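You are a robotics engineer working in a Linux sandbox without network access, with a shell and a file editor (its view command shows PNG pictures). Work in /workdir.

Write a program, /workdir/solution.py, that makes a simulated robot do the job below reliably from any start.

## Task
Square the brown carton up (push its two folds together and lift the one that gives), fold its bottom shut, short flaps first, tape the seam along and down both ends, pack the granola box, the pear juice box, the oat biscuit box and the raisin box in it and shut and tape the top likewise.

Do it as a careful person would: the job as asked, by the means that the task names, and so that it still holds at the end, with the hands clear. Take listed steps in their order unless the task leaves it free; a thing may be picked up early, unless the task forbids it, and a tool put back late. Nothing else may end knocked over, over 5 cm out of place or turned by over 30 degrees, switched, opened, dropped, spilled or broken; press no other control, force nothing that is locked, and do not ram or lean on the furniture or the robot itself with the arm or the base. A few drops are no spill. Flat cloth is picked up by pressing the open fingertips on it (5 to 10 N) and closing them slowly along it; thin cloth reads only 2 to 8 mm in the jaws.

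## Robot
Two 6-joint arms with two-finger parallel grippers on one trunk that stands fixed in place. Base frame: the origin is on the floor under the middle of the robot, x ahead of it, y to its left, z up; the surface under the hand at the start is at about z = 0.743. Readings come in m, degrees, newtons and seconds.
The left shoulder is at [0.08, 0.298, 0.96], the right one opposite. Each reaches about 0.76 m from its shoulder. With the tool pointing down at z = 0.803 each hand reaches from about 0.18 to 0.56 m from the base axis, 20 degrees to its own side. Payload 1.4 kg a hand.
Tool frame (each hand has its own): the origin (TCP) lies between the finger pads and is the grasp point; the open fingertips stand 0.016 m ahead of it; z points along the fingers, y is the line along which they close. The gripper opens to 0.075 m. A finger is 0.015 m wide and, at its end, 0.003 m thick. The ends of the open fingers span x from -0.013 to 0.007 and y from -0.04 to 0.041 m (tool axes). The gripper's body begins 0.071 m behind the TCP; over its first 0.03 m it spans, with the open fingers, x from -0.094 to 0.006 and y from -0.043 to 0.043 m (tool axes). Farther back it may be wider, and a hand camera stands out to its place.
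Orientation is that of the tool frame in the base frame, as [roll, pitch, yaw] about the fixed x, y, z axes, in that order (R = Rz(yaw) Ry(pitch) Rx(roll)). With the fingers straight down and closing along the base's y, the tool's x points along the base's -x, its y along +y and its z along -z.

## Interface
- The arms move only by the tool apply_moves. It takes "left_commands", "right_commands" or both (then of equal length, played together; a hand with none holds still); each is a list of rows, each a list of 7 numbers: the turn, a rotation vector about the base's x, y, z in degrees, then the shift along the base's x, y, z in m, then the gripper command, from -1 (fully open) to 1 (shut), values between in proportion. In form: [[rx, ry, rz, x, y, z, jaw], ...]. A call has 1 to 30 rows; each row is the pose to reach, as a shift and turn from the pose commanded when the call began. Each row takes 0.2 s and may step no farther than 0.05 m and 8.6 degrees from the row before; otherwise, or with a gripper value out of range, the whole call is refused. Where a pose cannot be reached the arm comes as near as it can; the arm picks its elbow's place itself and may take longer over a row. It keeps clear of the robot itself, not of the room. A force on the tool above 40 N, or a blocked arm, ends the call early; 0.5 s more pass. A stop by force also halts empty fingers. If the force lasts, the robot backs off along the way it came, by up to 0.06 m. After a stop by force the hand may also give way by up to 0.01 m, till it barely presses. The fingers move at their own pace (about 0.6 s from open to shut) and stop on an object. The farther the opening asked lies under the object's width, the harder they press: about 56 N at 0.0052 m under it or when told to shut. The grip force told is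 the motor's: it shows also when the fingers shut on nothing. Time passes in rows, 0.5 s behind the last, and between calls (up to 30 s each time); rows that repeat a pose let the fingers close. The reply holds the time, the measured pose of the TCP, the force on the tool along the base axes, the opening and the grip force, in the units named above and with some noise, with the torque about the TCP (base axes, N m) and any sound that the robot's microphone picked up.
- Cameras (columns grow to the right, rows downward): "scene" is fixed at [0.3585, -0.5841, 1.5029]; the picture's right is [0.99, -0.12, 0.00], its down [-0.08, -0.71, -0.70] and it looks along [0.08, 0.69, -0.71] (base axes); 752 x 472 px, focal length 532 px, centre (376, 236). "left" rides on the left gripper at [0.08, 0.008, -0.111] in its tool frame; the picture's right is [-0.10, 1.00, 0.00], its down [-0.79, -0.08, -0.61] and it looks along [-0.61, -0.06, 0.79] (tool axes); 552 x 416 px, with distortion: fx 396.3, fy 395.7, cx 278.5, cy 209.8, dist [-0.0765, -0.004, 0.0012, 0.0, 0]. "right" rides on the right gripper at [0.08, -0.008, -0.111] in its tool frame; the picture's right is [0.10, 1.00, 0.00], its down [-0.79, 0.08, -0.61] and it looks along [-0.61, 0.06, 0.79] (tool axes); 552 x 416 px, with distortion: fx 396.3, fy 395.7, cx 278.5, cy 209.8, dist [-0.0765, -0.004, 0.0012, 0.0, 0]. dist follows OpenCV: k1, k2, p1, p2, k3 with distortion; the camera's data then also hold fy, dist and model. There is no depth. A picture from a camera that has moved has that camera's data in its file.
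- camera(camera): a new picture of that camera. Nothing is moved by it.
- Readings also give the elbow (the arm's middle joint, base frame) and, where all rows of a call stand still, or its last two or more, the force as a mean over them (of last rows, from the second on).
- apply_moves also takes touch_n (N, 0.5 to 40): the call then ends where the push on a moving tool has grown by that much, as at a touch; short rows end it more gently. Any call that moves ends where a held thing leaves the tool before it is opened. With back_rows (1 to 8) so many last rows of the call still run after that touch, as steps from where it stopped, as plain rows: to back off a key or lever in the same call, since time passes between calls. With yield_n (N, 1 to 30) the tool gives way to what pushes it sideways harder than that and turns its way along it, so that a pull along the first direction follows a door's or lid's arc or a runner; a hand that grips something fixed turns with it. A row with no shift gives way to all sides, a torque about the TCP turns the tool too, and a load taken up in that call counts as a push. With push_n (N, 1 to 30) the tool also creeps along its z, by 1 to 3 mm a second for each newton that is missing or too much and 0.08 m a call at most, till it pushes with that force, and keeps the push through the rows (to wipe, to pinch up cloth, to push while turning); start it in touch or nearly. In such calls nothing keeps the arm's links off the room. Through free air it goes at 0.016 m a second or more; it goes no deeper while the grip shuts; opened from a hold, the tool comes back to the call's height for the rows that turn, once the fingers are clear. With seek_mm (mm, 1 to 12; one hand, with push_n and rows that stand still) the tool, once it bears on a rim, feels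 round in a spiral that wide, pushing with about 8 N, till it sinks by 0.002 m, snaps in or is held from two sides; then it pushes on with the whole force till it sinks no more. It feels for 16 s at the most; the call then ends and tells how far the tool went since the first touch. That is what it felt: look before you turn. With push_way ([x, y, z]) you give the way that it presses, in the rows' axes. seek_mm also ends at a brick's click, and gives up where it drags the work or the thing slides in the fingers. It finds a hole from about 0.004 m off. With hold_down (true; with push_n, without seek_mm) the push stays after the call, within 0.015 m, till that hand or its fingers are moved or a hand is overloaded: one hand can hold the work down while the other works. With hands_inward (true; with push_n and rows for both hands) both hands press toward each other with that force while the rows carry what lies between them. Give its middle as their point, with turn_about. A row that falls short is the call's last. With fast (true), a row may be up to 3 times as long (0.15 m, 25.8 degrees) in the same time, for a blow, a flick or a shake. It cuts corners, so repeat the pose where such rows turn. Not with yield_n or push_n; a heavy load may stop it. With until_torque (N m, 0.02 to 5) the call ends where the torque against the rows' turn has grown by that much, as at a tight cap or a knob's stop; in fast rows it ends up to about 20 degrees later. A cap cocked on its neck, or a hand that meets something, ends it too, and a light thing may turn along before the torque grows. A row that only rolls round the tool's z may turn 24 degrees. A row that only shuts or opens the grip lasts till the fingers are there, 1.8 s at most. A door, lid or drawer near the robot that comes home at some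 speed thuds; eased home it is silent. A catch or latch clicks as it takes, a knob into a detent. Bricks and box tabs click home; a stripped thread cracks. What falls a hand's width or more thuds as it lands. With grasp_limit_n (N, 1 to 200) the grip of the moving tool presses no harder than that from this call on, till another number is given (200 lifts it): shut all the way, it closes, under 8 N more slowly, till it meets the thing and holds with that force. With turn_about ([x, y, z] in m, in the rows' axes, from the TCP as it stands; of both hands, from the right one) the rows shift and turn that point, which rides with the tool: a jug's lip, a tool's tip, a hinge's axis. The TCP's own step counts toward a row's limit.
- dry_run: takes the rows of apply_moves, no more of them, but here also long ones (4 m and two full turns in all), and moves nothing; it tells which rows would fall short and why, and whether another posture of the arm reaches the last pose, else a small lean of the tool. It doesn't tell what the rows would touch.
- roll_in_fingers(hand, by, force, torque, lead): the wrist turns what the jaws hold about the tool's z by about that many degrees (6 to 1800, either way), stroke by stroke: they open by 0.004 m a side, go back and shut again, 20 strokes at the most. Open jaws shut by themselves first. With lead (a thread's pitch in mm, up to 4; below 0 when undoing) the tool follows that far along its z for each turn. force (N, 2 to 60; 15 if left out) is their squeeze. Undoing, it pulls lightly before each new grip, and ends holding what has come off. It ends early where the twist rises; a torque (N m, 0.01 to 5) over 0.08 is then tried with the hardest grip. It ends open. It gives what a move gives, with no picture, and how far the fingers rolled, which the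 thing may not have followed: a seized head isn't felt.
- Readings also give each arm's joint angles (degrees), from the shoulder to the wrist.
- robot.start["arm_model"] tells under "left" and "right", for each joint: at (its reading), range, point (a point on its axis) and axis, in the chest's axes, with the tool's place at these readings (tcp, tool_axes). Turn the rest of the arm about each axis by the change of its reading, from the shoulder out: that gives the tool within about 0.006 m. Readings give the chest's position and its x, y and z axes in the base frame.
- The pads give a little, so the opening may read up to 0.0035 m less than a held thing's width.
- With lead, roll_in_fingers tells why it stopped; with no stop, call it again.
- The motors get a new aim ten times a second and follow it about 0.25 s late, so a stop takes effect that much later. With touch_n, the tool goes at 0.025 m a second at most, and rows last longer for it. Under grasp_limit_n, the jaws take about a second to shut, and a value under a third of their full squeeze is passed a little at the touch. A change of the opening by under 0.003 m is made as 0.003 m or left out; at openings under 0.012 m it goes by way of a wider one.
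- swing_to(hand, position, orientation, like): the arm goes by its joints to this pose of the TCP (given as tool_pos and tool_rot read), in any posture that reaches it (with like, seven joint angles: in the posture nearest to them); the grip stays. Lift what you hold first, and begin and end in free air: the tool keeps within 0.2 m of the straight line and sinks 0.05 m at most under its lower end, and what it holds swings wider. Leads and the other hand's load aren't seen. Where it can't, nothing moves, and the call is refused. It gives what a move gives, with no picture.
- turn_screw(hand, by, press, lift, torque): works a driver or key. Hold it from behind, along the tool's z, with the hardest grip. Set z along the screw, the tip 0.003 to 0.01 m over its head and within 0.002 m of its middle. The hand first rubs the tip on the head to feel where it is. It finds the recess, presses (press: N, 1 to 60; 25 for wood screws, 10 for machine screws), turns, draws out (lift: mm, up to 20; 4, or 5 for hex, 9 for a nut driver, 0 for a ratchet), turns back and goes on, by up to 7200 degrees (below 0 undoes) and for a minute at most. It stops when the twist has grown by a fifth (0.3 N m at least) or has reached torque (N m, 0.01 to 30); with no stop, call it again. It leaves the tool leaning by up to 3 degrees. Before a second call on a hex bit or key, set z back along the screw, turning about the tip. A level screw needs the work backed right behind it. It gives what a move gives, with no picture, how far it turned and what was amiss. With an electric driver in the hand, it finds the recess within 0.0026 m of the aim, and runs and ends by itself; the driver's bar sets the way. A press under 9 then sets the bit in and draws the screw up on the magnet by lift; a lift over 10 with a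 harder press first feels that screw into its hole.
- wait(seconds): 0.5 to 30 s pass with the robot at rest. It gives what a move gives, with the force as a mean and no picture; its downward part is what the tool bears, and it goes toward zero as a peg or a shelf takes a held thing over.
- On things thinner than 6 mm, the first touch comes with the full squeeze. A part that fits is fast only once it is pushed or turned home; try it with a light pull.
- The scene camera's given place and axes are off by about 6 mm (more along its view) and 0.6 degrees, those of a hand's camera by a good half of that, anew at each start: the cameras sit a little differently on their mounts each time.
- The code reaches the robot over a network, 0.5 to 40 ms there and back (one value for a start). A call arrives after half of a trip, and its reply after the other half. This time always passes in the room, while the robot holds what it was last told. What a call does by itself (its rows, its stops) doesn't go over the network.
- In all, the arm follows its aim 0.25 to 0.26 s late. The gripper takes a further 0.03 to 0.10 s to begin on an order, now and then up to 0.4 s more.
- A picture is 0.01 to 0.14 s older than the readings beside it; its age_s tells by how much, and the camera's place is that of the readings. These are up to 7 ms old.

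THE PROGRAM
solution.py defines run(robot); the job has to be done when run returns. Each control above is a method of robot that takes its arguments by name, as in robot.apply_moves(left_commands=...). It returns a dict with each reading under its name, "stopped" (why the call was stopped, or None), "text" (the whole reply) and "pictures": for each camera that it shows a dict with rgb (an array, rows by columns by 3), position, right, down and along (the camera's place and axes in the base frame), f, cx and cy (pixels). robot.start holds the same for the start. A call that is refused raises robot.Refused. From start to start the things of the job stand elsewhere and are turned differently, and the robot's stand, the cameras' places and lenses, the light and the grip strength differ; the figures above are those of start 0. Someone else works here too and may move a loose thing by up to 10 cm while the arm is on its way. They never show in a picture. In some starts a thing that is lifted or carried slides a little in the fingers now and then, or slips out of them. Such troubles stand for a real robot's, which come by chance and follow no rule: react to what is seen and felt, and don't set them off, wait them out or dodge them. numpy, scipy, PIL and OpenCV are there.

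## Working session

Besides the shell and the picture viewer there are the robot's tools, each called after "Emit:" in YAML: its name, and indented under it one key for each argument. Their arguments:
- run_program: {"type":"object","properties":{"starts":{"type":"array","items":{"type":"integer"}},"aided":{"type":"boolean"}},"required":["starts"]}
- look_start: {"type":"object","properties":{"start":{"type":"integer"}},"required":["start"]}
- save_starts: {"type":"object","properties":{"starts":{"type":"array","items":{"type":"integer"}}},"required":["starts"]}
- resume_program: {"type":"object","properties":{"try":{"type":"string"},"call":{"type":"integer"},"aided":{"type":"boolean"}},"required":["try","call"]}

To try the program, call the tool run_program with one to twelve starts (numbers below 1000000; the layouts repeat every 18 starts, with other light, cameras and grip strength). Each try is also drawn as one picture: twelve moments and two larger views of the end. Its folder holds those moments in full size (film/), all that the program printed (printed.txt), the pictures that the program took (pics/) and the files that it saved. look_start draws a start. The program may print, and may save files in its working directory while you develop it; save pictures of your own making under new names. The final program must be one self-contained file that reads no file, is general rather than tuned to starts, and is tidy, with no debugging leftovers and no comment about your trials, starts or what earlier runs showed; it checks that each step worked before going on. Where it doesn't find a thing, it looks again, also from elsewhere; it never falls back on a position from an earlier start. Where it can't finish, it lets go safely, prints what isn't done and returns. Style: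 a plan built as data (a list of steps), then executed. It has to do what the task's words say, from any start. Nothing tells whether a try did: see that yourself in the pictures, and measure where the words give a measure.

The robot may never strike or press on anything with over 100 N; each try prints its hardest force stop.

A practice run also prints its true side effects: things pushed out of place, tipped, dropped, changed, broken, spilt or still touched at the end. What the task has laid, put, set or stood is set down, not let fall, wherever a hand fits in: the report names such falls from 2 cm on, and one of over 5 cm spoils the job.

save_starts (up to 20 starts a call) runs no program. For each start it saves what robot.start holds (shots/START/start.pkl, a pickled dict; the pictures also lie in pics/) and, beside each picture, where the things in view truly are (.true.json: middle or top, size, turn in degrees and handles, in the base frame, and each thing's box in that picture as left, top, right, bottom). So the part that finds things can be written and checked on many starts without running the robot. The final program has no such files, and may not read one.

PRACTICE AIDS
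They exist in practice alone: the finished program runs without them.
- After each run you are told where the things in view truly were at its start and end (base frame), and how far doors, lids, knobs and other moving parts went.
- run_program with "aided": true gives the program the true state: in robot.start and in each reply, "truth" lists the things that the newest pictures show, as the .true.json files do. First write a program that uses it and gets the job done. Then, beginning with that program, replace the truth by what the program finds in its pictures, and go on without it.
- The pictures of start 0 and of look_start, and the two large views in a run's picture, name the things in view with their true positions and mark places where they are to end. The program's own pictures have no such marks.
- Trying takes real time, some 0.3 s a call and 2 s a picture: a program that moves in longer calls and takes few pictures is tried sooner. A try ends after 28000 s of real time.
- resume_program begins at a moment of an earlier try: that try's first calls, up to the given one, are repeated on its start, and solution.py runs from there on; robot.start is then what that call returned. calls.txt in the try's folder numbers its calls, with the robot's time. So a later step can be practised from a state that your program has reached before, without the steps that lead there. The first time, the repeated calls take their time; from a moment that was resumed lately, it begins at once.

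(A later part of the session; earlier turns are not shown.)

Emit:
run_program:
  starts: [227,228,229,230,231,232,233,234,235,236,237,238]

```text
start 227: the program ran to its end; ended at 1935 s after 998 calls; force stops 0; side effects: none; picture: runs/141_start227/film.png
truly, at the start (base frame, m): brown carton middle [0.353, -0.127, 0.749], turned -149.0 degrees; granola box middle [0.69, 0.018, 0.765], turned 14.0 degrees; brown carton inside top [0.33, -0.088, 0.836], turned -149.0 degrees; pear juice box middle [0.363, 0.12, 0.765], turned -122.0 degrees; oat biscuit box middle [0.633, -0.072, 0.762], turned -38.0 degrees; raisin box middle [0.49, 0.172, 0.759], turned -73.0 degrees; brown carton front top flap middle [0.402, -0.207, 0.749], turned to 0.0 degrees (shut 90.0, open 0.0); brown carton left top flap middle [0.43, -0.185, 0.756], turned to 0.0 degrees (shut 90.0, open 0.0); brown carton back top flap middle [0.257, -0.295, 0.759], turned to 0.0 degrees (shut 90.0, open 0.0); brown carton left wall middle [0.383, -0.108, 0.756], turned to 2.0 degrees (shut 90.0, open 0.0); brown carton back wall middle [0.208, -0.215, 0.759], turned to 178.0 degrees (shut 90.0, open 0.0); brown carton left bottom flap middle [0.336, -0.031, 0.756], turned to 0.0 degrees (shut 90.0, open 0.0); leaflet middle [0.538, -0.354, 0.88], turned -135.0 degrees; brown carton front bottom flap middle [0.304, -0.046, 0.749], turned to 0.0 degrees (shut 90.0, open 0.0); brown carton back bottom flap middle [0.159, -0.135, 0.759], turned to 0.0 degrees (shut 90.0, open 0.0); red tape gun middle [0.178, -0.574, 0.776], turned -9.0 degrees
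truly, at the end (base frame, m): brown carton middle [0.494, 0.139, 0.8], turned -37.0 degrees; red tape gun middle [0.182, -0.575, 0.776], turned -10.0 degrees; leaflet middle [0.549, -0.361, 0.88], turned -137.0 degrees; brown carton left wall middle [0.344, 0.142, 0.8], turned to 89.8 degrees (shut 90.0, open 0.0)
truly, parts that move: brown carton front top flap turns from 90 (shut) to 0 (open) degrees: 0 at the start, -7.5 to 90.3 on the way, 88.3 at the end; brown carton left top flap turns from 90 (shut) to 0 (open) degrees: 0 at the start, -1 to 107.1 on the way, 89.7 at the end; brown carton back top flap turns from 90 (shut) to 0 (open) degrees: 0 at the start, -0.6 to 90.3 on the way, 90 at the end; brown carton left wall turns from 90 (shut) to 0 (open) degrees: 2 at the start, 2 to 135 on the way, 89.8 at the end; brown carton back wall turns from 90 (shut) to 0 (open) degrees: 178 at the start, 45 to 178 on the way, 90.2 at the end; brown carton left bottom flap turns from 90 (shut) to 0 (open) degrees: 0 at the start, -0.1 to 106.9 on the way, 89.7 at the end; brown carton front bottom flap turns from 90 (shut) to 0 (open) degrees: 0 at the start, -1.5 to 90.3 on the way, 90 at the end; brown carton back bottom flap turns from 90 (shut) to 0 (open) degrees: 0 at the start, -8.8 to 90.3 on the way, 90 at the end
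pack a box: the carton has been moved
tape the top: the arms have stopped: they do not get on

start 228: the program ran to its end; ended at 1232 s after 615 calls; force stops 0; side effects: none; picture: runs/141_start228/film.png
truly, at the start (base frame, m): brown carton middle [0.495, -0.036, 0.751], turned -62.0 degrees; granola box middle [0.344, 0.219, 0.767], turned -9.0 degrees; brown carton inside top [0.456, -0.057, 0.838], turned -62.0 degrees; pear juice box middle [0.446, 0.391, 0.767], turned 91.0 degrees; oat biscuit box middle [0.566, 0.263, 0.764], turned -65.0 degrees; raisin box middle [0.481, 0.158, 0.761], turned 22.0 degrees; brown carton left bottom flap middle [0.4, -0.048, 0.758], turned to 0.0 degrees (shut 90.0, open 0.0); brown carton front bottom flap middle [0.413, -0.081, 0.751], turned to 0.0 degrees (shut 90.0, open 0.0); brown carton left wall middle [0.479, -0.005, 0.758], turned to 2.0 degrees (shut 90.0, open 0.0); brown carton back bottom flap middle [0.494, -0.23, 0.761], turned to 0.0 degrees (shut 90.0, open 0.0); brown carton left top flap middle [0.558, 0.037, 0.758], turned to 0.0 degrees (shut 90.0, open 0.0); brown carton back wall middle [0.576, -0.186, 0.761], turned to 178.0 degrees (shut 90.0, open 0.0); brown carton front top flap middle [0.578, 0.008, 0.751], turned to 0.0 degrees (shut 90.0, open 0.0); brown carton back top flap middle [0.659, -0.141, 0.761], turned to 0.0 degrees (shut 90.0, open 0.0)
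truly, at the end (base frame, m): brown carton middle [0.458, -0.09, 0.801], turned -46.0 degrees; brown carton back wall middle [0.334, -0.211, 0.801], turned to 90.4 degrees (shut 90.0, open 0.0); brown carton back top flap middle [0.365, -0.181, 0.852], turned to 90.2 degrees (shut 90.0, open 0.0); brown carton right top flap middle [0.45, -0.207, 0.848], turned to 89.9 degrees (shut 90.0, open 0.0)
truly, parts that move: brown carton left bottom flap turns from 90 (shut) to 0 (open) degrees: 0 at the start, -0.5 to 108.6 on the way, 89.7 at the end; brown carton front bottom flap turns from 90 (shut) to 0 (open) degrees: 0 at the start, -1.7 to 90.3 on the way, 90 at the end; brown carton left wall turns from 90 (shut) to 0 (open) degrees: 2 at the start, 2 to 135 on the way, 89.6 at the end; brown carton back bottom flap turns from 90 (shut) to 0 (open) degrees: 0 at the start, -8.6 to 90.3 on the way, 90 at the end; brown carton left top flap turns from 90 (shut) to 0 (open) degrees: 0 at the start, 0 to 106.4 on the way, 89.9 at the end; brown carton back wall turns from 90 (shut) to 0 (open) degrees: 178 at the start, 45 to 178 on the way, 90.4 at the end; brown carton front top flap turns from 90 (shut) to 0 (open) degrees: 0 at the start, -7.9 to 90.3 on the way, 90.2 at the end; brown carton back top flap turns from 90 (shut) to 0 (open) degrees: 0 at the start, 0 to 90.3 on the way, 90.2 at the end

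start 229: the program ran to its end; ended at 1204 s after 605 calls; force stops 0; side effects: none; picture: runs/141_start229/film.png
truly, at the start (base frame, m): brown carton middle [0.49, -0.171, 0.745], turned -110.0 degrees; granola box middle [0.317, 0.078, 0.761], turned 130.0 degrees; brown carton inside top [0.448, -0.156, 0.832], turned -110.0 degrees; pear juice box middle [0.561, 0.255, 0.761], turned -98.0 degrees; oat biscuit box middle [0.454, 0.033, 0.758], turned -169.0 degrees; raisin box middle [0.366, 0.197, 0.755], turned 85.0 degrees; brown carton front bottom flap middle [0.402, -0.139, 0.745], turned to 0.0 degrees (shut 90.0, open 0.0); brown carton left bottom flap middle [0.417, -0.107, 0.752], turned to 0.0 degrees (shut 90.0, open 0.0); brown carton back bottom flap middle [0.344, -0.299, 0.755], turned to 0.0 degrees (shut 90.0, open 0.0); brown carton left wall middle [0.502, -0.137, 0.752], turned to 2.0 degrees (shut 90.0, open 0.0); brown carton right bottom flap middle [0.336, -0.333, 0.748], turned to -0.0 degrees (shut 90.0, open 0.0); brown carton back wall middle [0.433, -0.331, 0.755], turned to 178.0 degrees (shut 90.0, open 0.0); brown carton right wall middle [0.421, -0.364, 0.748], turned to 2.0 degrees (shut 90.0, open 0.0); brown carton left top flap middle [0.586, -0.168, 0.752], turned to 0.0 degrees (shut 90.0, open 0.0); brown carton front top flap middle [0.578, -0.202, 0.745], turned to 0.0 degrees (shut 90.0, open 0.0); brown carton back top flap middle [0.521, -0.362, 0.755], turned to 0.0 degrees (shut 90.0, open 0.0)
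truly, at the end (base frame, m): brown carton middle [0.485, -0.091, 0.795], turned -46.0 degrees; brown carton back wall middle [0.359, -0.211, 0.795], turned to 90.1 degrees (shut 90.0, open 0.0); brown carton back top flap middle [0.391, -0.181, 0.846], turned to 90.2 degrees (shut 90.0, open 0.0)
truly, parts that move: brown carton front bottom flap turns from 90 (shut) to 0 (open) degrees: 0 at the start, -1.7 to 90.3 on the way, 90 at the end; brown carton left bottom flap turns from 90 (shut) to 0 (open) degrees: 0 at the start, -0.8 to 107.3 on the way, 89.7 at the end; brown carton back bottom flap turns from 90 (shut) to 0 (open) degrees: 0 at the start, -8.9 to 90.3 on the way, 90 at the end; brown carton left wall turns from 90 (shut) to 0 (open) degrees: 2 at the start, 2 to 135 on the way, 89.9 at the end; brown carton right bottom flap turns from 90 (shut) to 0 (open) degrees: -0 at the start, -0 to 106.9 on the way, 89.7 at the end; brown carton back wall turns from 90 (shut) to 0 (open) degrees: 178 at the start, 45 to 178 on the way, 90.1 at the end; brown carton right wall turns from 90 (shut) to 0 (open) degrees: 2 at the start, 2 to 135 on the way, 89.9 at the end; brown carton left top flap turns from 90 (shut) to 0 (open) degrees: 0 at the start, -1.4 to 106.7 on the way, 89.9 at the end
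square the carton up: the oat biscuit box has been moved

start 230: the program ran to its end; ended at 1220 s after 620 calls; force stops 0; side effects: none; picture: runs/141_start230/film.png
truly, at the start (base frame, m): brown carton middle [0.406, -0.132, 0.736], turned -104.0 degrees; granola box middle [0.365, 0.134, 0.752], turned 25.0 degrees; brown carton inside top [0.362, -0.121, 0.823], turned -104.0 degrees; pear juice box middle [0.308, 0.313, 0.752], turned 147.0 degrees; oat biscuit box middle [0.606, 0.206, 0.749], turned 83.0 degrees; raisin box middle [0.521, 0.278, 0.746], turned 93.0 degrees; brown carton left bottom flap middle [0.327, -0.076, 0.743], turned to 0.0 degrees (shut 90.0, open 0.0); brown carton front bottom flap middle [0.315, -0.109, 0.736], turned to 0.0 degrees (shut 90.0, open 0.0); brown carton left wall middle [0.414, -0.098, 0.743], turned to 2.0 degrees (shut 90.0, open 0.0); brown carton back bottom flap middle [0.272, -0.274, 0.746], turned to 0.0 degrees (shut 90.0, open 0.0); brown carton left top flap middle [0.502, -0.121, 0.743], turned to 0.0 degrees (shut 90.0, open 0.0); brown carton front top flap middle [0.497, -0.156, 0.736], turned to 0.0 degrees (shut 90.0, open 0.0); brown carton back wall middle [0.363, -0.297, 0.746], turned to 178.0 degrees (shut 90.0, open 0.0); brown carton back top flap middle [0.454, -0.32, 0.746], turned to 0.0 degrees (shut 90.0, open 0.0); leaflet middle [0.734, -0.142, 0.867], turned -84.0 degrees
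truly, at the end (base frame, m): brown carton middle [0.484, -0.098, 0.786], turned -43.0 degrees; brown carton back wall middle [0.366, -0.225, 0.786], turned to 90.3 degrees (shut 90.0, open 0.0); brown carton back top flap middle [0.396, -0.194, 0.837], turned to 90.2 degrees (shut 90.0, open 0.0); brown carton right top flap middle [0.483, -0.215, 0.833], turned to 90.0 degrees (shut 90.0, open 0.0)
truly, parts that move: brown carton left bottom flap turns from 90 (shut) to 0 (open) degrees: 0 at the start, -0.9 to 106.2 on the way, 89.7 at the end; brown carton front bottom flap turns from 90 (shut) to 0 (open) degrees: 0 at the start, 0 to 90.3 on the way, 90 at the end; brown carton left wall turns from 90 (shut) to 0 (open) degrees: 2 at the start, 2 to 135 on the way, 89.7 at the end; brown carton back bottom flap turns from 90 (shut) to 0 (open) degrees: 0 at the start, -8.3 to 90.3 on the way, 90 at the end; brown carton left top flap turns from 90 (shut) to 0 (open) degrees: 0 at the start, -0.3 to 106.3 on the way, 90 at the end; brown carton front top flap turns from 90 (shut) to 0 (open) degrees: 0 at the start, -7.8 to 90.3 on the way, 90.3 at the end; brown carton back wall turns from 90 (shut) to 0 (open) degrees: 178 at the start, 45 to 178 on the way, 90.3 at the end; brown carton back top flap turns from 90 (shut) to 0 (open) degrees: 0 at the start, -0.1 to 90.3 on the way, 90.2 at the end

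start 231: the program ran to its end; ended at 1328 s after 694 calls; force stops 0; side effects: none; picture: runs/141_start231/film.png
truly, at the start (base frame, m): brown carton middle [0.414, -0.29, 0.736], turned -107.0 degrees; granola box middle [0.372, 0.104, 0.752], turned -128.0 degrees; brown carton inside top [0.372, -0.277, 0.823], turned -107.0 degrees; pear juice box middle [0.508, 0.049, 0.752], turned -3.0 degrees; oat biscuit box middle [0.449, -0.043, 0.749], turned 84.0 degrees; raisin box middle [0.619, 0.014, 0.746], turned -147.0 degrees; brown carton left bottom flap middle [0.339, -0.23, 0.743], turned to 0.0 degrees (shut 90.0, open 0.0); brown carton front bottom flap middle [0.325, -0.262, 0.736], turned to 0.0 degrees (shut 90.0, open 0.0); brown carton left wall middle [0.425, -0.257, 0.743], turned to 2.0 degrees (shut 90.0, open 0.0); brown carton back bottom flap middle [0.274, -0.425, 0.746], turned to 0.0 degrees (shut 90.0, open 0.0); brown carton back wall middle [0.364, -0.452, 0.746], turned to 178.0 degrees (shut 90.0, open 0.0); brown carton left top flap middle [0.511, -0.283, 0.743], turned to 0.0 degrees (shut 90.0, open 0.0); brown carton front top flap middle [0.504, -0.318, 0.736], turned to 0.0 degrees (shut 90.0, open 0.0); brown carton back top flap middle [0.454, -0.48, 0.746], turned to 0.0 degrees (shut 90.0, open 0.0)
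truly, at the end (base frame, m): brown carton middle [0.484, -0.095, 0.787], turned -45.0 degrees; brown carton back wall middle [0.362, -0.219, 0.787], turned to 90.2 degrees (shut 90.0, open 0.0); red tape gun middle [0.329, -0.685, 0.763], turned -5.0 degrees; brown carton back top flap middle [0.392, -0.188, 0.837], turned to 90.2 degrees (shut 90.0, open 0.0)
truly, parts that move: brown carton left bottom flap turns from 90 (shut) to 0 (open) degrees: 0 at the start, 0 to 106.6 on the way, 89.7 at the end; brown carton front bottom flap turns from 90 (shut) to 0 (open) degrees: 0 at the start, 0 to 90.3 on the way, 90 at the end; brown carton left wall turns from 90 (shut) to 0 (open) degrees: 2 at the start, 2 to 135 on the way, 89.8 at the end; brown carton back bottom flap turns from 90 (shut) to 0 (open) degrees: 0 at the start, -9.3 to 90.3 on the way, 90 at the end; brown carton back wall turns from 90 (shut) to 0 (open) degrees: 178 at the start, 45 to 178 on the way, 90.2 at the end; brown carton left top flap turns from 90 (shut) to 0 (open) degrees: 0 at the start, -2.9 to 106.2 on the way, 90 at the end; brown carton front top flap turns from 90 (shut) to 0 (open) degrees: 0 at the start, -8.7 to 90.3 on the way, 90.2 at the end; brown carton back top flap turns from 90 (shut) to 0 (open) degrees: 0 at the start, -1.2 to 90.3 on the way, 90.2 at the end

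start 232: the program ran to its end; ended at 1192 s after 617 calls; force stops 0; side effects: none; picture: runs/141_start232/film.png
truly, at the start (base frame, m): granola box middle [0.4, 0.081, 0.767], turned -29.0 degrees; brown carton inside top [0.314, -0.135, 0.837], turned -106.0 degrees; pear juice box middle [0.451, 0.242, 0.767], turned 18.0 degrees; oat biscuit box middle [0.621, 0.16, 0.764], turned -11.0 degrees; raisin box middle [0.551, -0.007, 0.761], turned 112.0 degrees; brown carton left bottom flap middle [0.28, -0.089, 0.757], turned to 0.0 degrees (shut 90.0, open 0.0); brown carton front bottom flap middle [0.267, -0.122, 0.75], turned to 0.0 degrees (shut 90.0, open 0.0); brown carton left wall middle [0.367, -0.114, 0.757], turned to 2.0 degrees (shut 90.0, open 0.0); brown carton back bottom flap middle [0.221, -0.286, 0.76], turned to 0.0 degrees (shut 90.0, open 0.0); brown carton back wall middle [0.311, -0.311, 0.76], turned to 178.0 degrees (shut 90.0, open 0.0); brown carton left top flap middle [0.453, -0.138, 0.757], turned to 0.0 degrees (shut 90.0, open 0.0); brown carton front top flap middle [0.447, -0.173, 0.75], turned to 0.0 degrees (shut 90.0, open 0.0); brown carton right bottom flap middle [0.215, -0.32, 0.753], turned to -0.0 degrees (shut 90.0, open 0.0); brown carton right wall middle [0.302, -0.345, 0.753], turned to 2.0 degrees (shut 90.0, open 0.0); brown carton back top flap middle [0.402, -0.336, 0.76], turned to 0.0 degrees (shut 90.0, open 0.0); brown carton right top flap middle [0.388, -0.369, 0.753], turned to -0.0 degrees (shut 90.0, open 0.0)
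truly, at the end (base frame, m): brown carton middle [0.488, -0.09, 0.801], turned -45.0 degrees; brown carton back wall middle [0.365, -0.213, 0.801], turned to 90.1 degrees (shut 90.0, open 0.0); brown carton back top flap middle [0.396, -0.182, 0.852], turned to 90.2 degrees (shut 90.0, open 0.0); red tape gun middle [0.412, -0.662, 0.778], turned 23.0 degrees
truly, parts that move: brown carton left bottom flap turns from 90 (shut) to 0 (open) degrees: 0 at the start, -1.1 to 106.9 on the way, 89.7 at the end; brown carton front bottom flap turns from 90 (shut) to 0 (open) degrees: 0 at the start, 0 to 90.3 on the way, 90 at the end; brown carton left wall turns from 90 (shut) to 0 (open) degrees: 2 at the start, 2 to 135 on the way, 89.9 at the end; brown carton back bottom flap turns from 90 (shut) to 0 (open) degrees: 0 at the start, -7.3 to 90.3 on the way, 90 at the end; brown carton back wall turns from 90 (shut) to 0 (open) degrees: 178 at the start, 45 to 178 on the way, 90.1 at the end; brown carton left top flap turns from 90 (shut) to 0 (open) degrees: 0 at the start, -0.8 to 106.8 on the way, 90 at the end; brown carton front top flap turns from 90 (shut) to 0 (open) degrees: 0 at the start, -8.3 to 90.3 on the way, 90.3 at the end; brown carton right bottom flap turns from 90 (shut) to 0 (open) degrees: -0 at the start, -0.6 to 106.7 on the way, 89.7 at the end
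pack a box: the raisin box has been moved

start 233: the program ran to its end; ended at 1411 s after 713 calls; force stops 0; side effects: none; picture: runs/141_start233/film.png
truly, at the start (base frame, m): brown carton middle [0.381, -0.224, 0.747], turned -114.0 degrees; granola box middle [0.347, 0.036, 0.764], turned -151.0 degrees; brown carton inside top [0.34, -0.206, 0.834], turned -114.0 degrees; pear juice box middle [0.59, 0.128, 0.764], turned 142.0 degrees; oat biscuit box middle [0.556, -0.1, 0.761], turned -26.0 degrees; raisin box middle [0.64, -0.013, 0.758], turned -157.0 degrees; brown carton back wall middle [0.312, -0.379, 0.757], turned to 178.0 degrees (shut 90.0, open 0.0); brown carton back bottom flap middle [0.226, -0.341, 0.757], turned to 0.0 degrees (shut 90.0, open 0.0); brown carton left wall middle [0.395, -0.192, 0.754], turned to 2.0 degrees (shut 90.0, open 0.0); brown carton front bottom flap middle [0.295, -0.186, 0.747], turned to 0.0 degrees (shut 90.0, open 0.0); brown carton left bottom flap middle [0.313, -0.155, 0.754], turned to 0.0 degrees (shut 90.0, open 0.0); brown carton back top flap middle [0.398, -0.417, 0.757], turned to 0.0 degrees (shut 90.0, open 0.0); brown carton front top flap middle [0.467, -0.262, 0.747], turned to 0.0 degrees (shut 90.0, open 0.0); brown carton left top flap middle [0.477, -0.228, 0.754], turned to 0.0 degrees (shut 90.0, open 0.0); leaflet middle [0.605, -0.444, 0.878], turned -128.0 degrees; red tape gun middle [0.108, -0.58, 0.775], turned -55.0 degrees
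truly, at the end (base frame, m): brown carton middle [0.485, -0.012, 0.798], turned -44.0 degrees; red tape gun middle [0.117, -0.578, 0.775], turned -60.0 degrees
truly, parts that move: brown carton back wall turns from 90 (shut) to 0 (open) degrees: 178 at the start, 45 to 178 on the way, 90.3 at the end; brown carton back bottom flap turns from 90 (shut) to 0 (open) degrees: 0 at the start, -8.8 to 90.3 on the way, 90 at the end; brown carton left wall turns from 90 (shut) to 0 (open) degrees: 2 at the start, 2 to 135 on the way, 89.7 at the end; brown carton front bottom flap turns from 90 (shut) to 0 (open) degrees: 0 at the start, -3.8 to 90.3 on the way, 90 at the end; brown carton left bottom flap turns from 90 (shut) to 0 (open) degrees: 0 at the start, -0.5 to 107.1 on the way, 89.7 at the end; brown carton back top flap turns from 90 (shut) to 0 (open) degrees: 0 at the start, -1.4 to 90.3 on the way, 90.2 at the end; brown carton front top flap turns from 90 (shut) to 0 (open) degrees: 0 at the start, -6.4 to 90.3 on the way, 90.3 at the end; brown carton left top flap turns from 90 (shut) to 0 (open) degrees: 0 at the start, -3.1 to 106.9 on the way, 90 at the end
pack a box: the carton was in the way of a box

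start 234: the program ran to its end; ended at 1193 s after 604 calls; force stops 0; side effects: none; picture: runs/141_start234/film.png
truly, at the start (base frame, m): brown carton middle [0.381, 0.049, 0.743], turned -70.0 degrees; granola box middle [0.296, 0.315, 0.759], turned -62.0 degrees; brown carton inside top [0.339, 0.034, 0.829], turned -70.0 degrees; pear juice box middle [0.433, 0.293, 0.759], turned -133.0 degrees; oat biscuit box middle [0.577, 0.228, 0.756], turned -107.0 degrees; raisin box middle [0.52, 0.382, 0.753], turned -83.0 degrees; brown carton front bottom flap middle [0.293, 0.017, 0.743], turned to 0.0 degrees (shut 90.0, open 0.0); brown carton left bottom flap middle [0.284, 0.051, 0.749], turned to 0.0 degrees (shut 90.0, open 0.0); brown carton back bottom flap middle [0.351, -0.143, 0.752], turned to 0.0 degrees (shut 90.0, open 0.0); brown carton left wall middle [0.369, 0.082, 0.749], turned to 2.0 degrees (shut 90.0, open 0.0); brown carton right bottom flap middle [0.367, -0.174, 0.746], turned to -0.0 degrees (shut 90.0, open 0.0); brown carton back wall middle [0.439, -0.11, 0.752], turned to 178.0 degrees (shut 90.0, open 0.0); brown carton right wall middle [0.451, -0.144, 0.746], turned to 2.0 degrees (shut 90.0, open 0.0); brown carton left top flap middle [0.453, 0.113, 0.749], turned to 0.0 degrees (shut 90.0, open 0.0); brown carton front top flap middle [0.469, 0.081, 0.743], turned to 0.0 degrees (shut 90.0, open 0.0); brown carton back top flap middle [0.527, -0.078, 0.752], turned to 0.0 degrees (shut 90.0, open 0.0)
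truly, at the end (base frame, m): brown carton middle [0.487, -0.096, 0.793], turned -46.0 degrees; brown carton back wall middle [0.362, -0.217, 0.793], turned to 90.2 degrees (shut 90.0, open 0.0); brown carton back top flap middle [0.393, -0.187, 0.844], turned to 90.2 degrees (shut 90.0, open 0.0)
truly, parts that move: brown carton front bottom flap turns from 90 (shut) to 0 (open) degrees: 0 at the start, -0.6 to 90.3 on the way, 90 at the end; brown carton left bottom flap turns from 90 (shut) to 0 (open) degrees: 0 at the start, -0.8 to 107.4 on the way, 89.7 at the end; brown carton back bottom flap turns from 90 (shut) to 0 (open) degrees: 0 at the start, -8.8 to 90.3 on the way, 90 at the end; brown carton left wall turns from 90 (shut) to 0 (open) degrees: 2 at the start, 2 to 135 on the way, 89.8 at the end; brown carton right bottom flap turns from 90 (shut) to 0 (open) degrees: -0 at the start, -0 to 107.2 on the way, 89.7 at the end; brown carton back wall turns from 90 (shut) to 0 (open) degrees: 178 at the start, 45 to 178 on the way, 90.2 at the end; brown carton right wall turns from 90 (shut) to 0 (open) degrees: 2 at the start, 2 to 91.9 on the way, 89.8 at the end; brown carton left top flap turns from 90 (shut) to 0 (open) degrees: 0 at the start, 0 to 107 on the way, 90 at the end

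start 235: the program ran to its end; ended at 1531 s after 768 calls; force stops 1, the hardest at 40 N; side effects: none; picture: runs/141_start235/film.png
truly, at the start (base frame, m): brown carton middle [0.386, -0.292, 0.733], turned -124.0 degrees; granola box middle [0.249, -0.107, 0.749], turned 20.0 degrees; brown carton inside top [0.349, -0.268, 0.82], turned -124.0 degrees; pear juice box middle [0.316, 0.097, 0.749], turned 77.0 degrees; oat biscuit box middle [0.469, -0.095, 0.746], turned 1.0 degrees; raisin box middle [0.493, 0.137, 0.743], turned 176.0 degrees; brown carton left wall middle [0.405, -0.263, 0.74], turned to 2.0 degrees (shut 90.0, open 0.0); brown carton left bottom flap middle [0.331, -0.213, 0.74], turned to 0.0 degrees (shut 90.0, open 0.0); brown carton front bottom flap middle [0.308, -0.24, 0.733], turned to 0.0 degrees (shut 90.0, open 0.0); brown carton back wall middle [0.291, -0.434, 0.743], turned to 178.0 degrees (shut 90.0, open 0.0); brown carton back bottom flap middle [0.213, -0.381, 0.743], turned to 0.0 degrees (shut 90.0, open 0.0); brown carton left top flap middle [0.48, -0.313, 0.74], turned to 0.0 degrees (shut 90.0, open 0.0); brown carton front top flap middle [0.464, -0.345, 0.733], turned to 0.0 degrees (shut 90.0, open 0.0); brown carton right wall middle [0.272, -0.463, 0.736], turned to 2.0 degrees (shut 90.0, open 0.0); brown carton right bottom flap middle [0.197, -0.413, 0.736], turned to -0.0 degrees (shut 90.0, open 0.0); brown carton back top flap middle [0.369, -0.486, 0.743], turned to 0.0 degrees (shut 90.0, open 0.0)
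truly, at the end (base frame, m): brown carton middle [0.474, -0.099, 0.784], turned -55.0 degrees; brown carton back wall middle [0.333, -0.199, 0.784], turned to 90.2 degrees (shut 90.0, open 0.0); brown carton back top flap middle [0.368, -0.175, 0.834], turned to 90.2 degrees (shut 90.0, open 0.0); red tape gun middle [0.313, -0.695, 0.76], turned -1.0 degrees; brown carton right top flap middle [0.449, -0.214, 0.831], turned to 90.0 degrees (shut 90.0, open 0.0)
truly, parts that move: brown carton left wall turns from 90 (shut) to 0 (open) degrees: 2 at the start, 2 to 135 on the way, 89.8 at the end; brown carton left bottom flap turns from 90 (shut) to 0 (open) degrees: 0 at the start, -1.1 to 106.7 on the way, 89.7 at the end; brown carton front bottom flap turns from 90 (shut) to 0 (open) degrees: 0 at the start, 0 to 90.3 on the way, 89.9 at the end; brown carton back wall turns from 90 (shut) to 0 (open) degrees: 178 at the start, 45 to 178 on the way, 90.2 at the end; brown carton back bottom flap turns from 90 (shut) to 0 (open) degrees: 0 at the start, -8.4 to 90.3 on the way, 89.4 at the end; brown carton left top flap turns from 90 (shut) to 0 (open) degrees: 0 at the start, 0 to 107.2 on the way, 90 at the end; brown carton front top flap turns from 90 (shut) to 0 (open) degrees: 0 at the start, -7.9 to 90.3 on the way, 90.3 at the end; brown carton right wall turns from 90 (shut) to 0 (open) degrees: 2 at the start, 2 to 135 on the way, 89.8 at the end
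square the carton up: the arms have stopped: stopped in row 14 (left hand): the force on the tool passed its limit at 40 N (the readings are from after the stop); the commanded pose is now the measured one
turn the carton over: the arms have stopped: stopped in row 5 (left hand): the held thing left the tool; the commanded pose is now the measured one
pack a box: the carton was in the way of a box

start 236: the program ran to its end; ended at 1382 s after 678 calls; force stops 0; side effects: none; picture: runs/141_start236/film.png
truly, at the start (base frame, m): brown carton middle [0.471, -0.153, 0.746], turned -104.0 degrees; granola box middle [0.475, 0.088, 0.762], turned 45.0 degrees; brown carton inside top [0.428, -0.142, 0.832], turned -104.0 degrees; pear juice box middle [0.465, 0.225, 0.762], turned -29.0 degrees; oat biscuit box middle [0.628, 0.03, 0.759], turned 21.0 degrees; raisin box middle [0.616, 0.146, 0.756], turned 98.0 degrees; brown carton back bottom flap middle [0.34, -0.296, 0.755], turned to 0.0 degrees (shut 90.0, open 0.0); brown carton front bottom flap middle [0.38, -0.131, 0.746], turned to 0.0 degrees (shut 90.0, open 0.0); brown carton back wall middle [0.431, -0.318, 0.755], turned to 178.0 degrees (shut 90.0, open 0.0); brown carton right bottom flap middle [0.335, -0.331, 0.749], turned to -0.0 degrees (shut 90.0, open 0.0); brown carton left bottom flap middle [0.392, -0.098, 0.752], turned to 0.0 degrees (shut 90.0, open 0.0); brown carton right wall middle [0.423, -0.352, 0.749], turned to 2.0 degrees (shut 90.0, open 0.0); brown carton left wall middle [0.48, -0.119, 0.752], turned to 2.0 degrees (shut 90.0, open 0.0); brown carton back top flap middle [0.522, -0.34, 0.755], turned to 0.0 degrees (shut 90.0, open 0.0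); brown carton front top flap middle [0.562, -0.175, 0.746], turned to 0.0 degrees (shut 90.0, open 0.0); brown carton right top flap middle [0.51, -0.373, 0.749], turned to -0.0 degrees (shut 90.0, open 0.0)
truly, at the end (base frame, m): brown carton middle [0.481, -0.094, 0.796], turned -45.0 degrees; brown carton back wall middle [0.359, -0.218, 0.796], turned to 90.1 degrees (shut 90.0, open 0.0); brown carton back top flap middle [0.39, -0.187, 0.847], turned to 90.2 degrees (shut 90.0, open 0.0)
truly, parts that move: brown carton back bottom flap turns from 90 (shut) to 0 (open) degrees: 0 at the start, -8.1 to 90.3 on the way, 90 at the end; brown carton front bottom flap turns from 90 (shut) to 0 (open) degrees: 0 at the start, 0 to 90.3 on the way, 90 at the end; brown carton back wall turns from 90 (shut) to 0 (open) degrees: 178 at the start, 45 to 178 on the way, 90.1 at the end; brown carton right bottom flap turns from 90 (shut) to 0 (open) degrees: -0 at the start, -0 to 107.3 on the way, 89.7 at the end; brown carton left bottom flap turns from 90 (shut) to 0 (open) degrees: 0 at the start, -1.2 to 107.1 on the way, 89.7 at the end; brown carton right wall turns from 90 (shut) to 0 (open) degrees: 2 at the start, 2 to 135 on the way, 89.9 at the end; brown carton left wall turns from 90 (shut) to 0 (open) degrees: 2 at the start, 2 to 135 on the way, 89.9 at the end; brown carton back top flap turns from 90 (shut) to 0 (open) degrees: 0 at the start, 0 to 90.3 on the way, 90.2 at the end
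pack a box: the carton was in the way of a box

start 237: the program ran to its end; ended at 1375 s after 701 calls; force stops 0; side effects: none; picture: runs/141_start237/film.png
truly, at the start (base frame, m): brown carton middle [0.484, -0.186, 0.751], turned -100.0 degrees; granola box middle [0.429, 0.091, 0.767], turned 172.0 degrees; brown carton inside top [0.44, -0.178, 0.838], turned -100.0 degrees; pear juice box middle [0.491, 0.217, 0.767], turned -103.0 degrees; oat biscuit box middle [0.663, 0.006, 0.764], turned 170.0 degrees; raisin box middle [0.556, 0.002, 0.761], turned -91.0 degrees; brown carton front bottom flap middle [0.391, -0.169, 0.751], turned to 0.0 degrees (shut 90.0, open 0.0); brown carton back bottom flap middle [0.362, -0.337, 0.761], turned to 0.0 degrees (shut 90.0, open 0.0); brown carton left bottom flap middle [0.401, -0.136, 0.758], turned to 0.0 degrees (shut 90.0, open 0.0); brown carton right bottom flap middle [0.36, -0.372, 0.754], turned to -0.0 degrees (shut 90.0, open 0.0); brown carton left wall middle [0.49, -0.151, 0.758], turned to 2.0 degrees (shut 90.0, open 0.0); brown carton back wall middle [0.455, -0.353, 0.761], turned to 178.0 degrees (shut 90.0, open 0.0); brown carton right wall middle [0.449, -0.388, 0.754], turned to 2.0 degrees (shut 90.0, open 0.0); brown carton front top flap middle [0.576, -0.202, 0.751], turned to 0.0 degrees (shut 90.0, open 0.0); brown carton left top flap middle [0.578, -0.166, 0.758], turned to 0.0 degrees (shut 90.0, open 0.0); brown carton back top flap middle [0.547, -0.369, 0.761], turned to 0.0 degrees (shut 90.0, open 0.0)
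truly, at the end (base frame, m): brown carton middle [0.469, -0.097, 0.801], turned -41.0 degrees; brown carton back wall middle [0.356, -0.229, 0.801], turned to 90.2 degrees (shut 90.0, open 0.0); brown carton back top flap middle [0.384, -0.196, 0.852], turned to 90.2 degrees (shut 90.0, open 0.0); red tape gun middle [0.426, -0.626, 0.778], turned 1.0 degrees; brown carton right top flap middle [0.472, -0.214, 0.848], turned to 89.9 degrees (shut 90.0, open 0.0); brown carton left top flap middle [0.353, -0.112, 0.848], turned to 89.9 degrees (shut 90.0, open 0.0)
truly, parts that move: brown carton front bottom flap turns from 90 (shut) to 0 (open) degrees: 0 at the start, 0 to 90.3 on the way, 90 at the end; brown carton back bottom flap turns from 90 (shut) to 0 (open) degrees: 0 at the start, -8.8 to 90.3 on the way, 90 at the end; brown carton left bottom flap turns from 90 (shut) to 0 (open) degrees: 0 at the start, -0.3 to 105.8 on the way, 89.7 at the end; brown carton right bottom flap turns from 90 (shut) to 0 (open) degrees: -0 at the start, -0 to 106.4 on the way, 89.7 at the end; brown carton left wall turns from 90 (shut) to 0 (open) degrees: 2 at the start, 2 to 135 on the way, 89.8 at the end; brown carton back wall turns from 90 (shut) to 0 (open) degrees: 178 at the start, 45 to 178 on the way, 90.2 at the end; brown carton right wall turns from 90 (shut) to 0 (open) degrees: 2 at the start, 2 to 135 on the way, 89.8 at the end; brown carton front top flap turns from 90 (shut) to 0 (open) degrees: 0 at the start, -7.2 to 90.3 on the way, 90.1 at the end
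pack a box: the raisin box has been moved

start 238: the program ran to its end; ended at 1626 s after 903 calls; force stops 1, the hardest at 40 N; side effects: none; picture: runs/141_start238/film.png
truly, at the start (base frame, m): brown carton middle [0.505, -0.282, 0.738], turned -80.0 degrees; granola box middle [0.441, -0.017, 0.754], turned -67.0 degrees; brown carton inside top [0.462, -0.29, 0.824], turned -80.0 degrees; pear juice box middle [0.522, 0.103, 0.754], turned -131.0 degrees; oat biscuit box middle [0.594, -0.067, 0.751], turned 130.0 degrees; raisin box middle [0.649, 0.049, 0.748], turned -95.0 degrees; brown carton left bottom flap middle [0.411, -0.264, 0.745], turned to 0.0 degrees (shut 90.0, open 0.0); brown carton front bottom flap middle [0.413, -0.299, 0.738], turned to 0.0 degrees (shut 90.0, open 0.0); brown carton left wall middle [0.499, -0.248, 0.745], turned to 2.0 degrees (shut 90.0, open 0.0); brown carton back bottom flap middle [0.443, -0.466, 0.748], turned to 0.0 degrees (shut 90.0, open 0.0); brown carton right bottom flap middle [0.453, -0.5, 0.741], turned to -0.0 degrees (shut 90.0, open 0.0); brown carton left top flap middle [0.588, -0.232, 0.745], turned to 0.0 degrees (shut 90.0, open 0.0); brown carton back wall middle [0.536, -0.449, 0.748], turned to 178.0 degrees (shut 90.0, open 0.0); brown carton front top flap middle [0.598, -0.265, 0.738], turned to 0.0 degrees (shut 90.0, open 0.0); brown carton back top flap middle [0.628, -0.433, 0.748], turned to 0.0 degrees (shut 90.0, open 0.0)
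truly, at the end (base frame, m): brown carton middle [0.477, -0.092, 0.788], turned -43.0 degrees; brown carton back wall middle [0.359, -0.22, 0.788], turned to 90.2 degrees (shut 90.0, open 0.0); brown carton back top flap middle [0.389, -0.188, 0.839], turned to 90.2 degrees (shut 90.0, open 0.0)
truly, parts that move: brown carton left bottom flap turns from 90 (shut) to 0 (open) degrees: 0 at the start, -0.8 to 106.9 on the way, 89.7 at the end; brown carton front bottom flap turns from 90 (shut) to 0 (open) degrees: 0 at the start, -3 to 90.3 on the way, 90 at the end; brown carton left wall turns from 90 (shut) to 0 (open) degrees: 2 at the start, 2 to 135 on the way, 89.8 at the end; brown carton back bottom flap turns from 90 (shut) to 0 (open) degrees: 0 at the start, -8.6 to 90.3 on the way, 90 at the end; brown carton right bottom flap turns from 90 (shut) to 0 (open) degrees: -0 at the start, -0 to 106.8 on the way, 89.7 at the end; brown carton left top flap turns from 90 (shut) to 0 (open) degrees: 0 at the start, -1.9 to 106.7 on the way, 89.9 at the end; brown carton back wall turns from 90 (shut) to 0 (open) degrees: 178 at the start, 45 to 178 on the way, 90.2 at the end; brown carton front top flap turns from 90 (shut) to 0 (open) degrees: 0 at the start, -9.3 to 90.3 on the way, 90.2 at the end
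square the carton up: the arms have stopped: stopped in row 14 (left hand): the force on the tool passed its limit at 40 N (the readings are from after the stop); the commanded pose is now the measured one
```

```bash
cd /workdir && cat ends.py ends2.py && python3 ends.py 141 && python3 ends2.py 141
```

```text
import sys,glob,json,numpy as np
from PIL import Image,ImageDraw
# ends.py runNo : per start the last left-camera picture (tape check of the top) -> v/a.png
D=sorted(glob.glob('runs/%s*'%sys.argv[1]),key=lambda d:int(d.split('start')[1])); W,H=400,301
M=Image.new('RGB',(4*W,H*-(-len(D)//4)))
for k,d in enumerate(D):
    f=sorted(glob.glob(d+'/pics/*_left.png'),key=lambda f:int(f.split('/')[-1].split('_')[0]))[-1]
    im=Image.open(f).convert('RGB').point(lambda x:255*(x/255)**.75).resize((W,H),Image.LANCZOS); ImageDraw.Draw(im).text((3,3),f[5:],fill='yellow'); M.paste(im,(k%4*W,k//4*H))
M.save('v/a.png')
import sys,glob,json,numpy as np,cv2
from PIL import Image,ImageDraw
# ends2.py runNo : per start the last film frame, cropped round the carton -> v/b.png
D=sorted(glob.glob('runs/%s*'%sys.argv[1]),key=lambda d:int(d.split('start')[1])); W=390
M=Image.new('RGB',(4*W,300*-(-len(D)//4)))
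for k,d in enumerate(D):
    f=sorted(glob.glob(d+'/film/*.png'))[-1]; j=json.load(open(d+'/pics/000_scene.json')) if glob.glob(d+'/pics/000_scene.json') else json.load(open(glob.glob(d+'/pics/*_scene.json')[0]))
    im=Image.open(f).convert('RGB'); s=im.width/752; p=np.array([.49,-.092,.79])-j['position']; u=np.array([p@j['right'],p@j['down']])/(p@j['along'])*j['f']+(j['cx'],j['cy'])
    im=im.crop(tuple(np.r_[u-(104,80),u+(104,80)]*s)).point(lambda x:255*(x/255)**.6).resize((W,300),Image.LANCZOS); ImageDraw.Draw(im).text((3,3),f[5:],fill='yellow'); M.paste(im,(k%4*W,k//4*300))
M.save('v/b.png')
```

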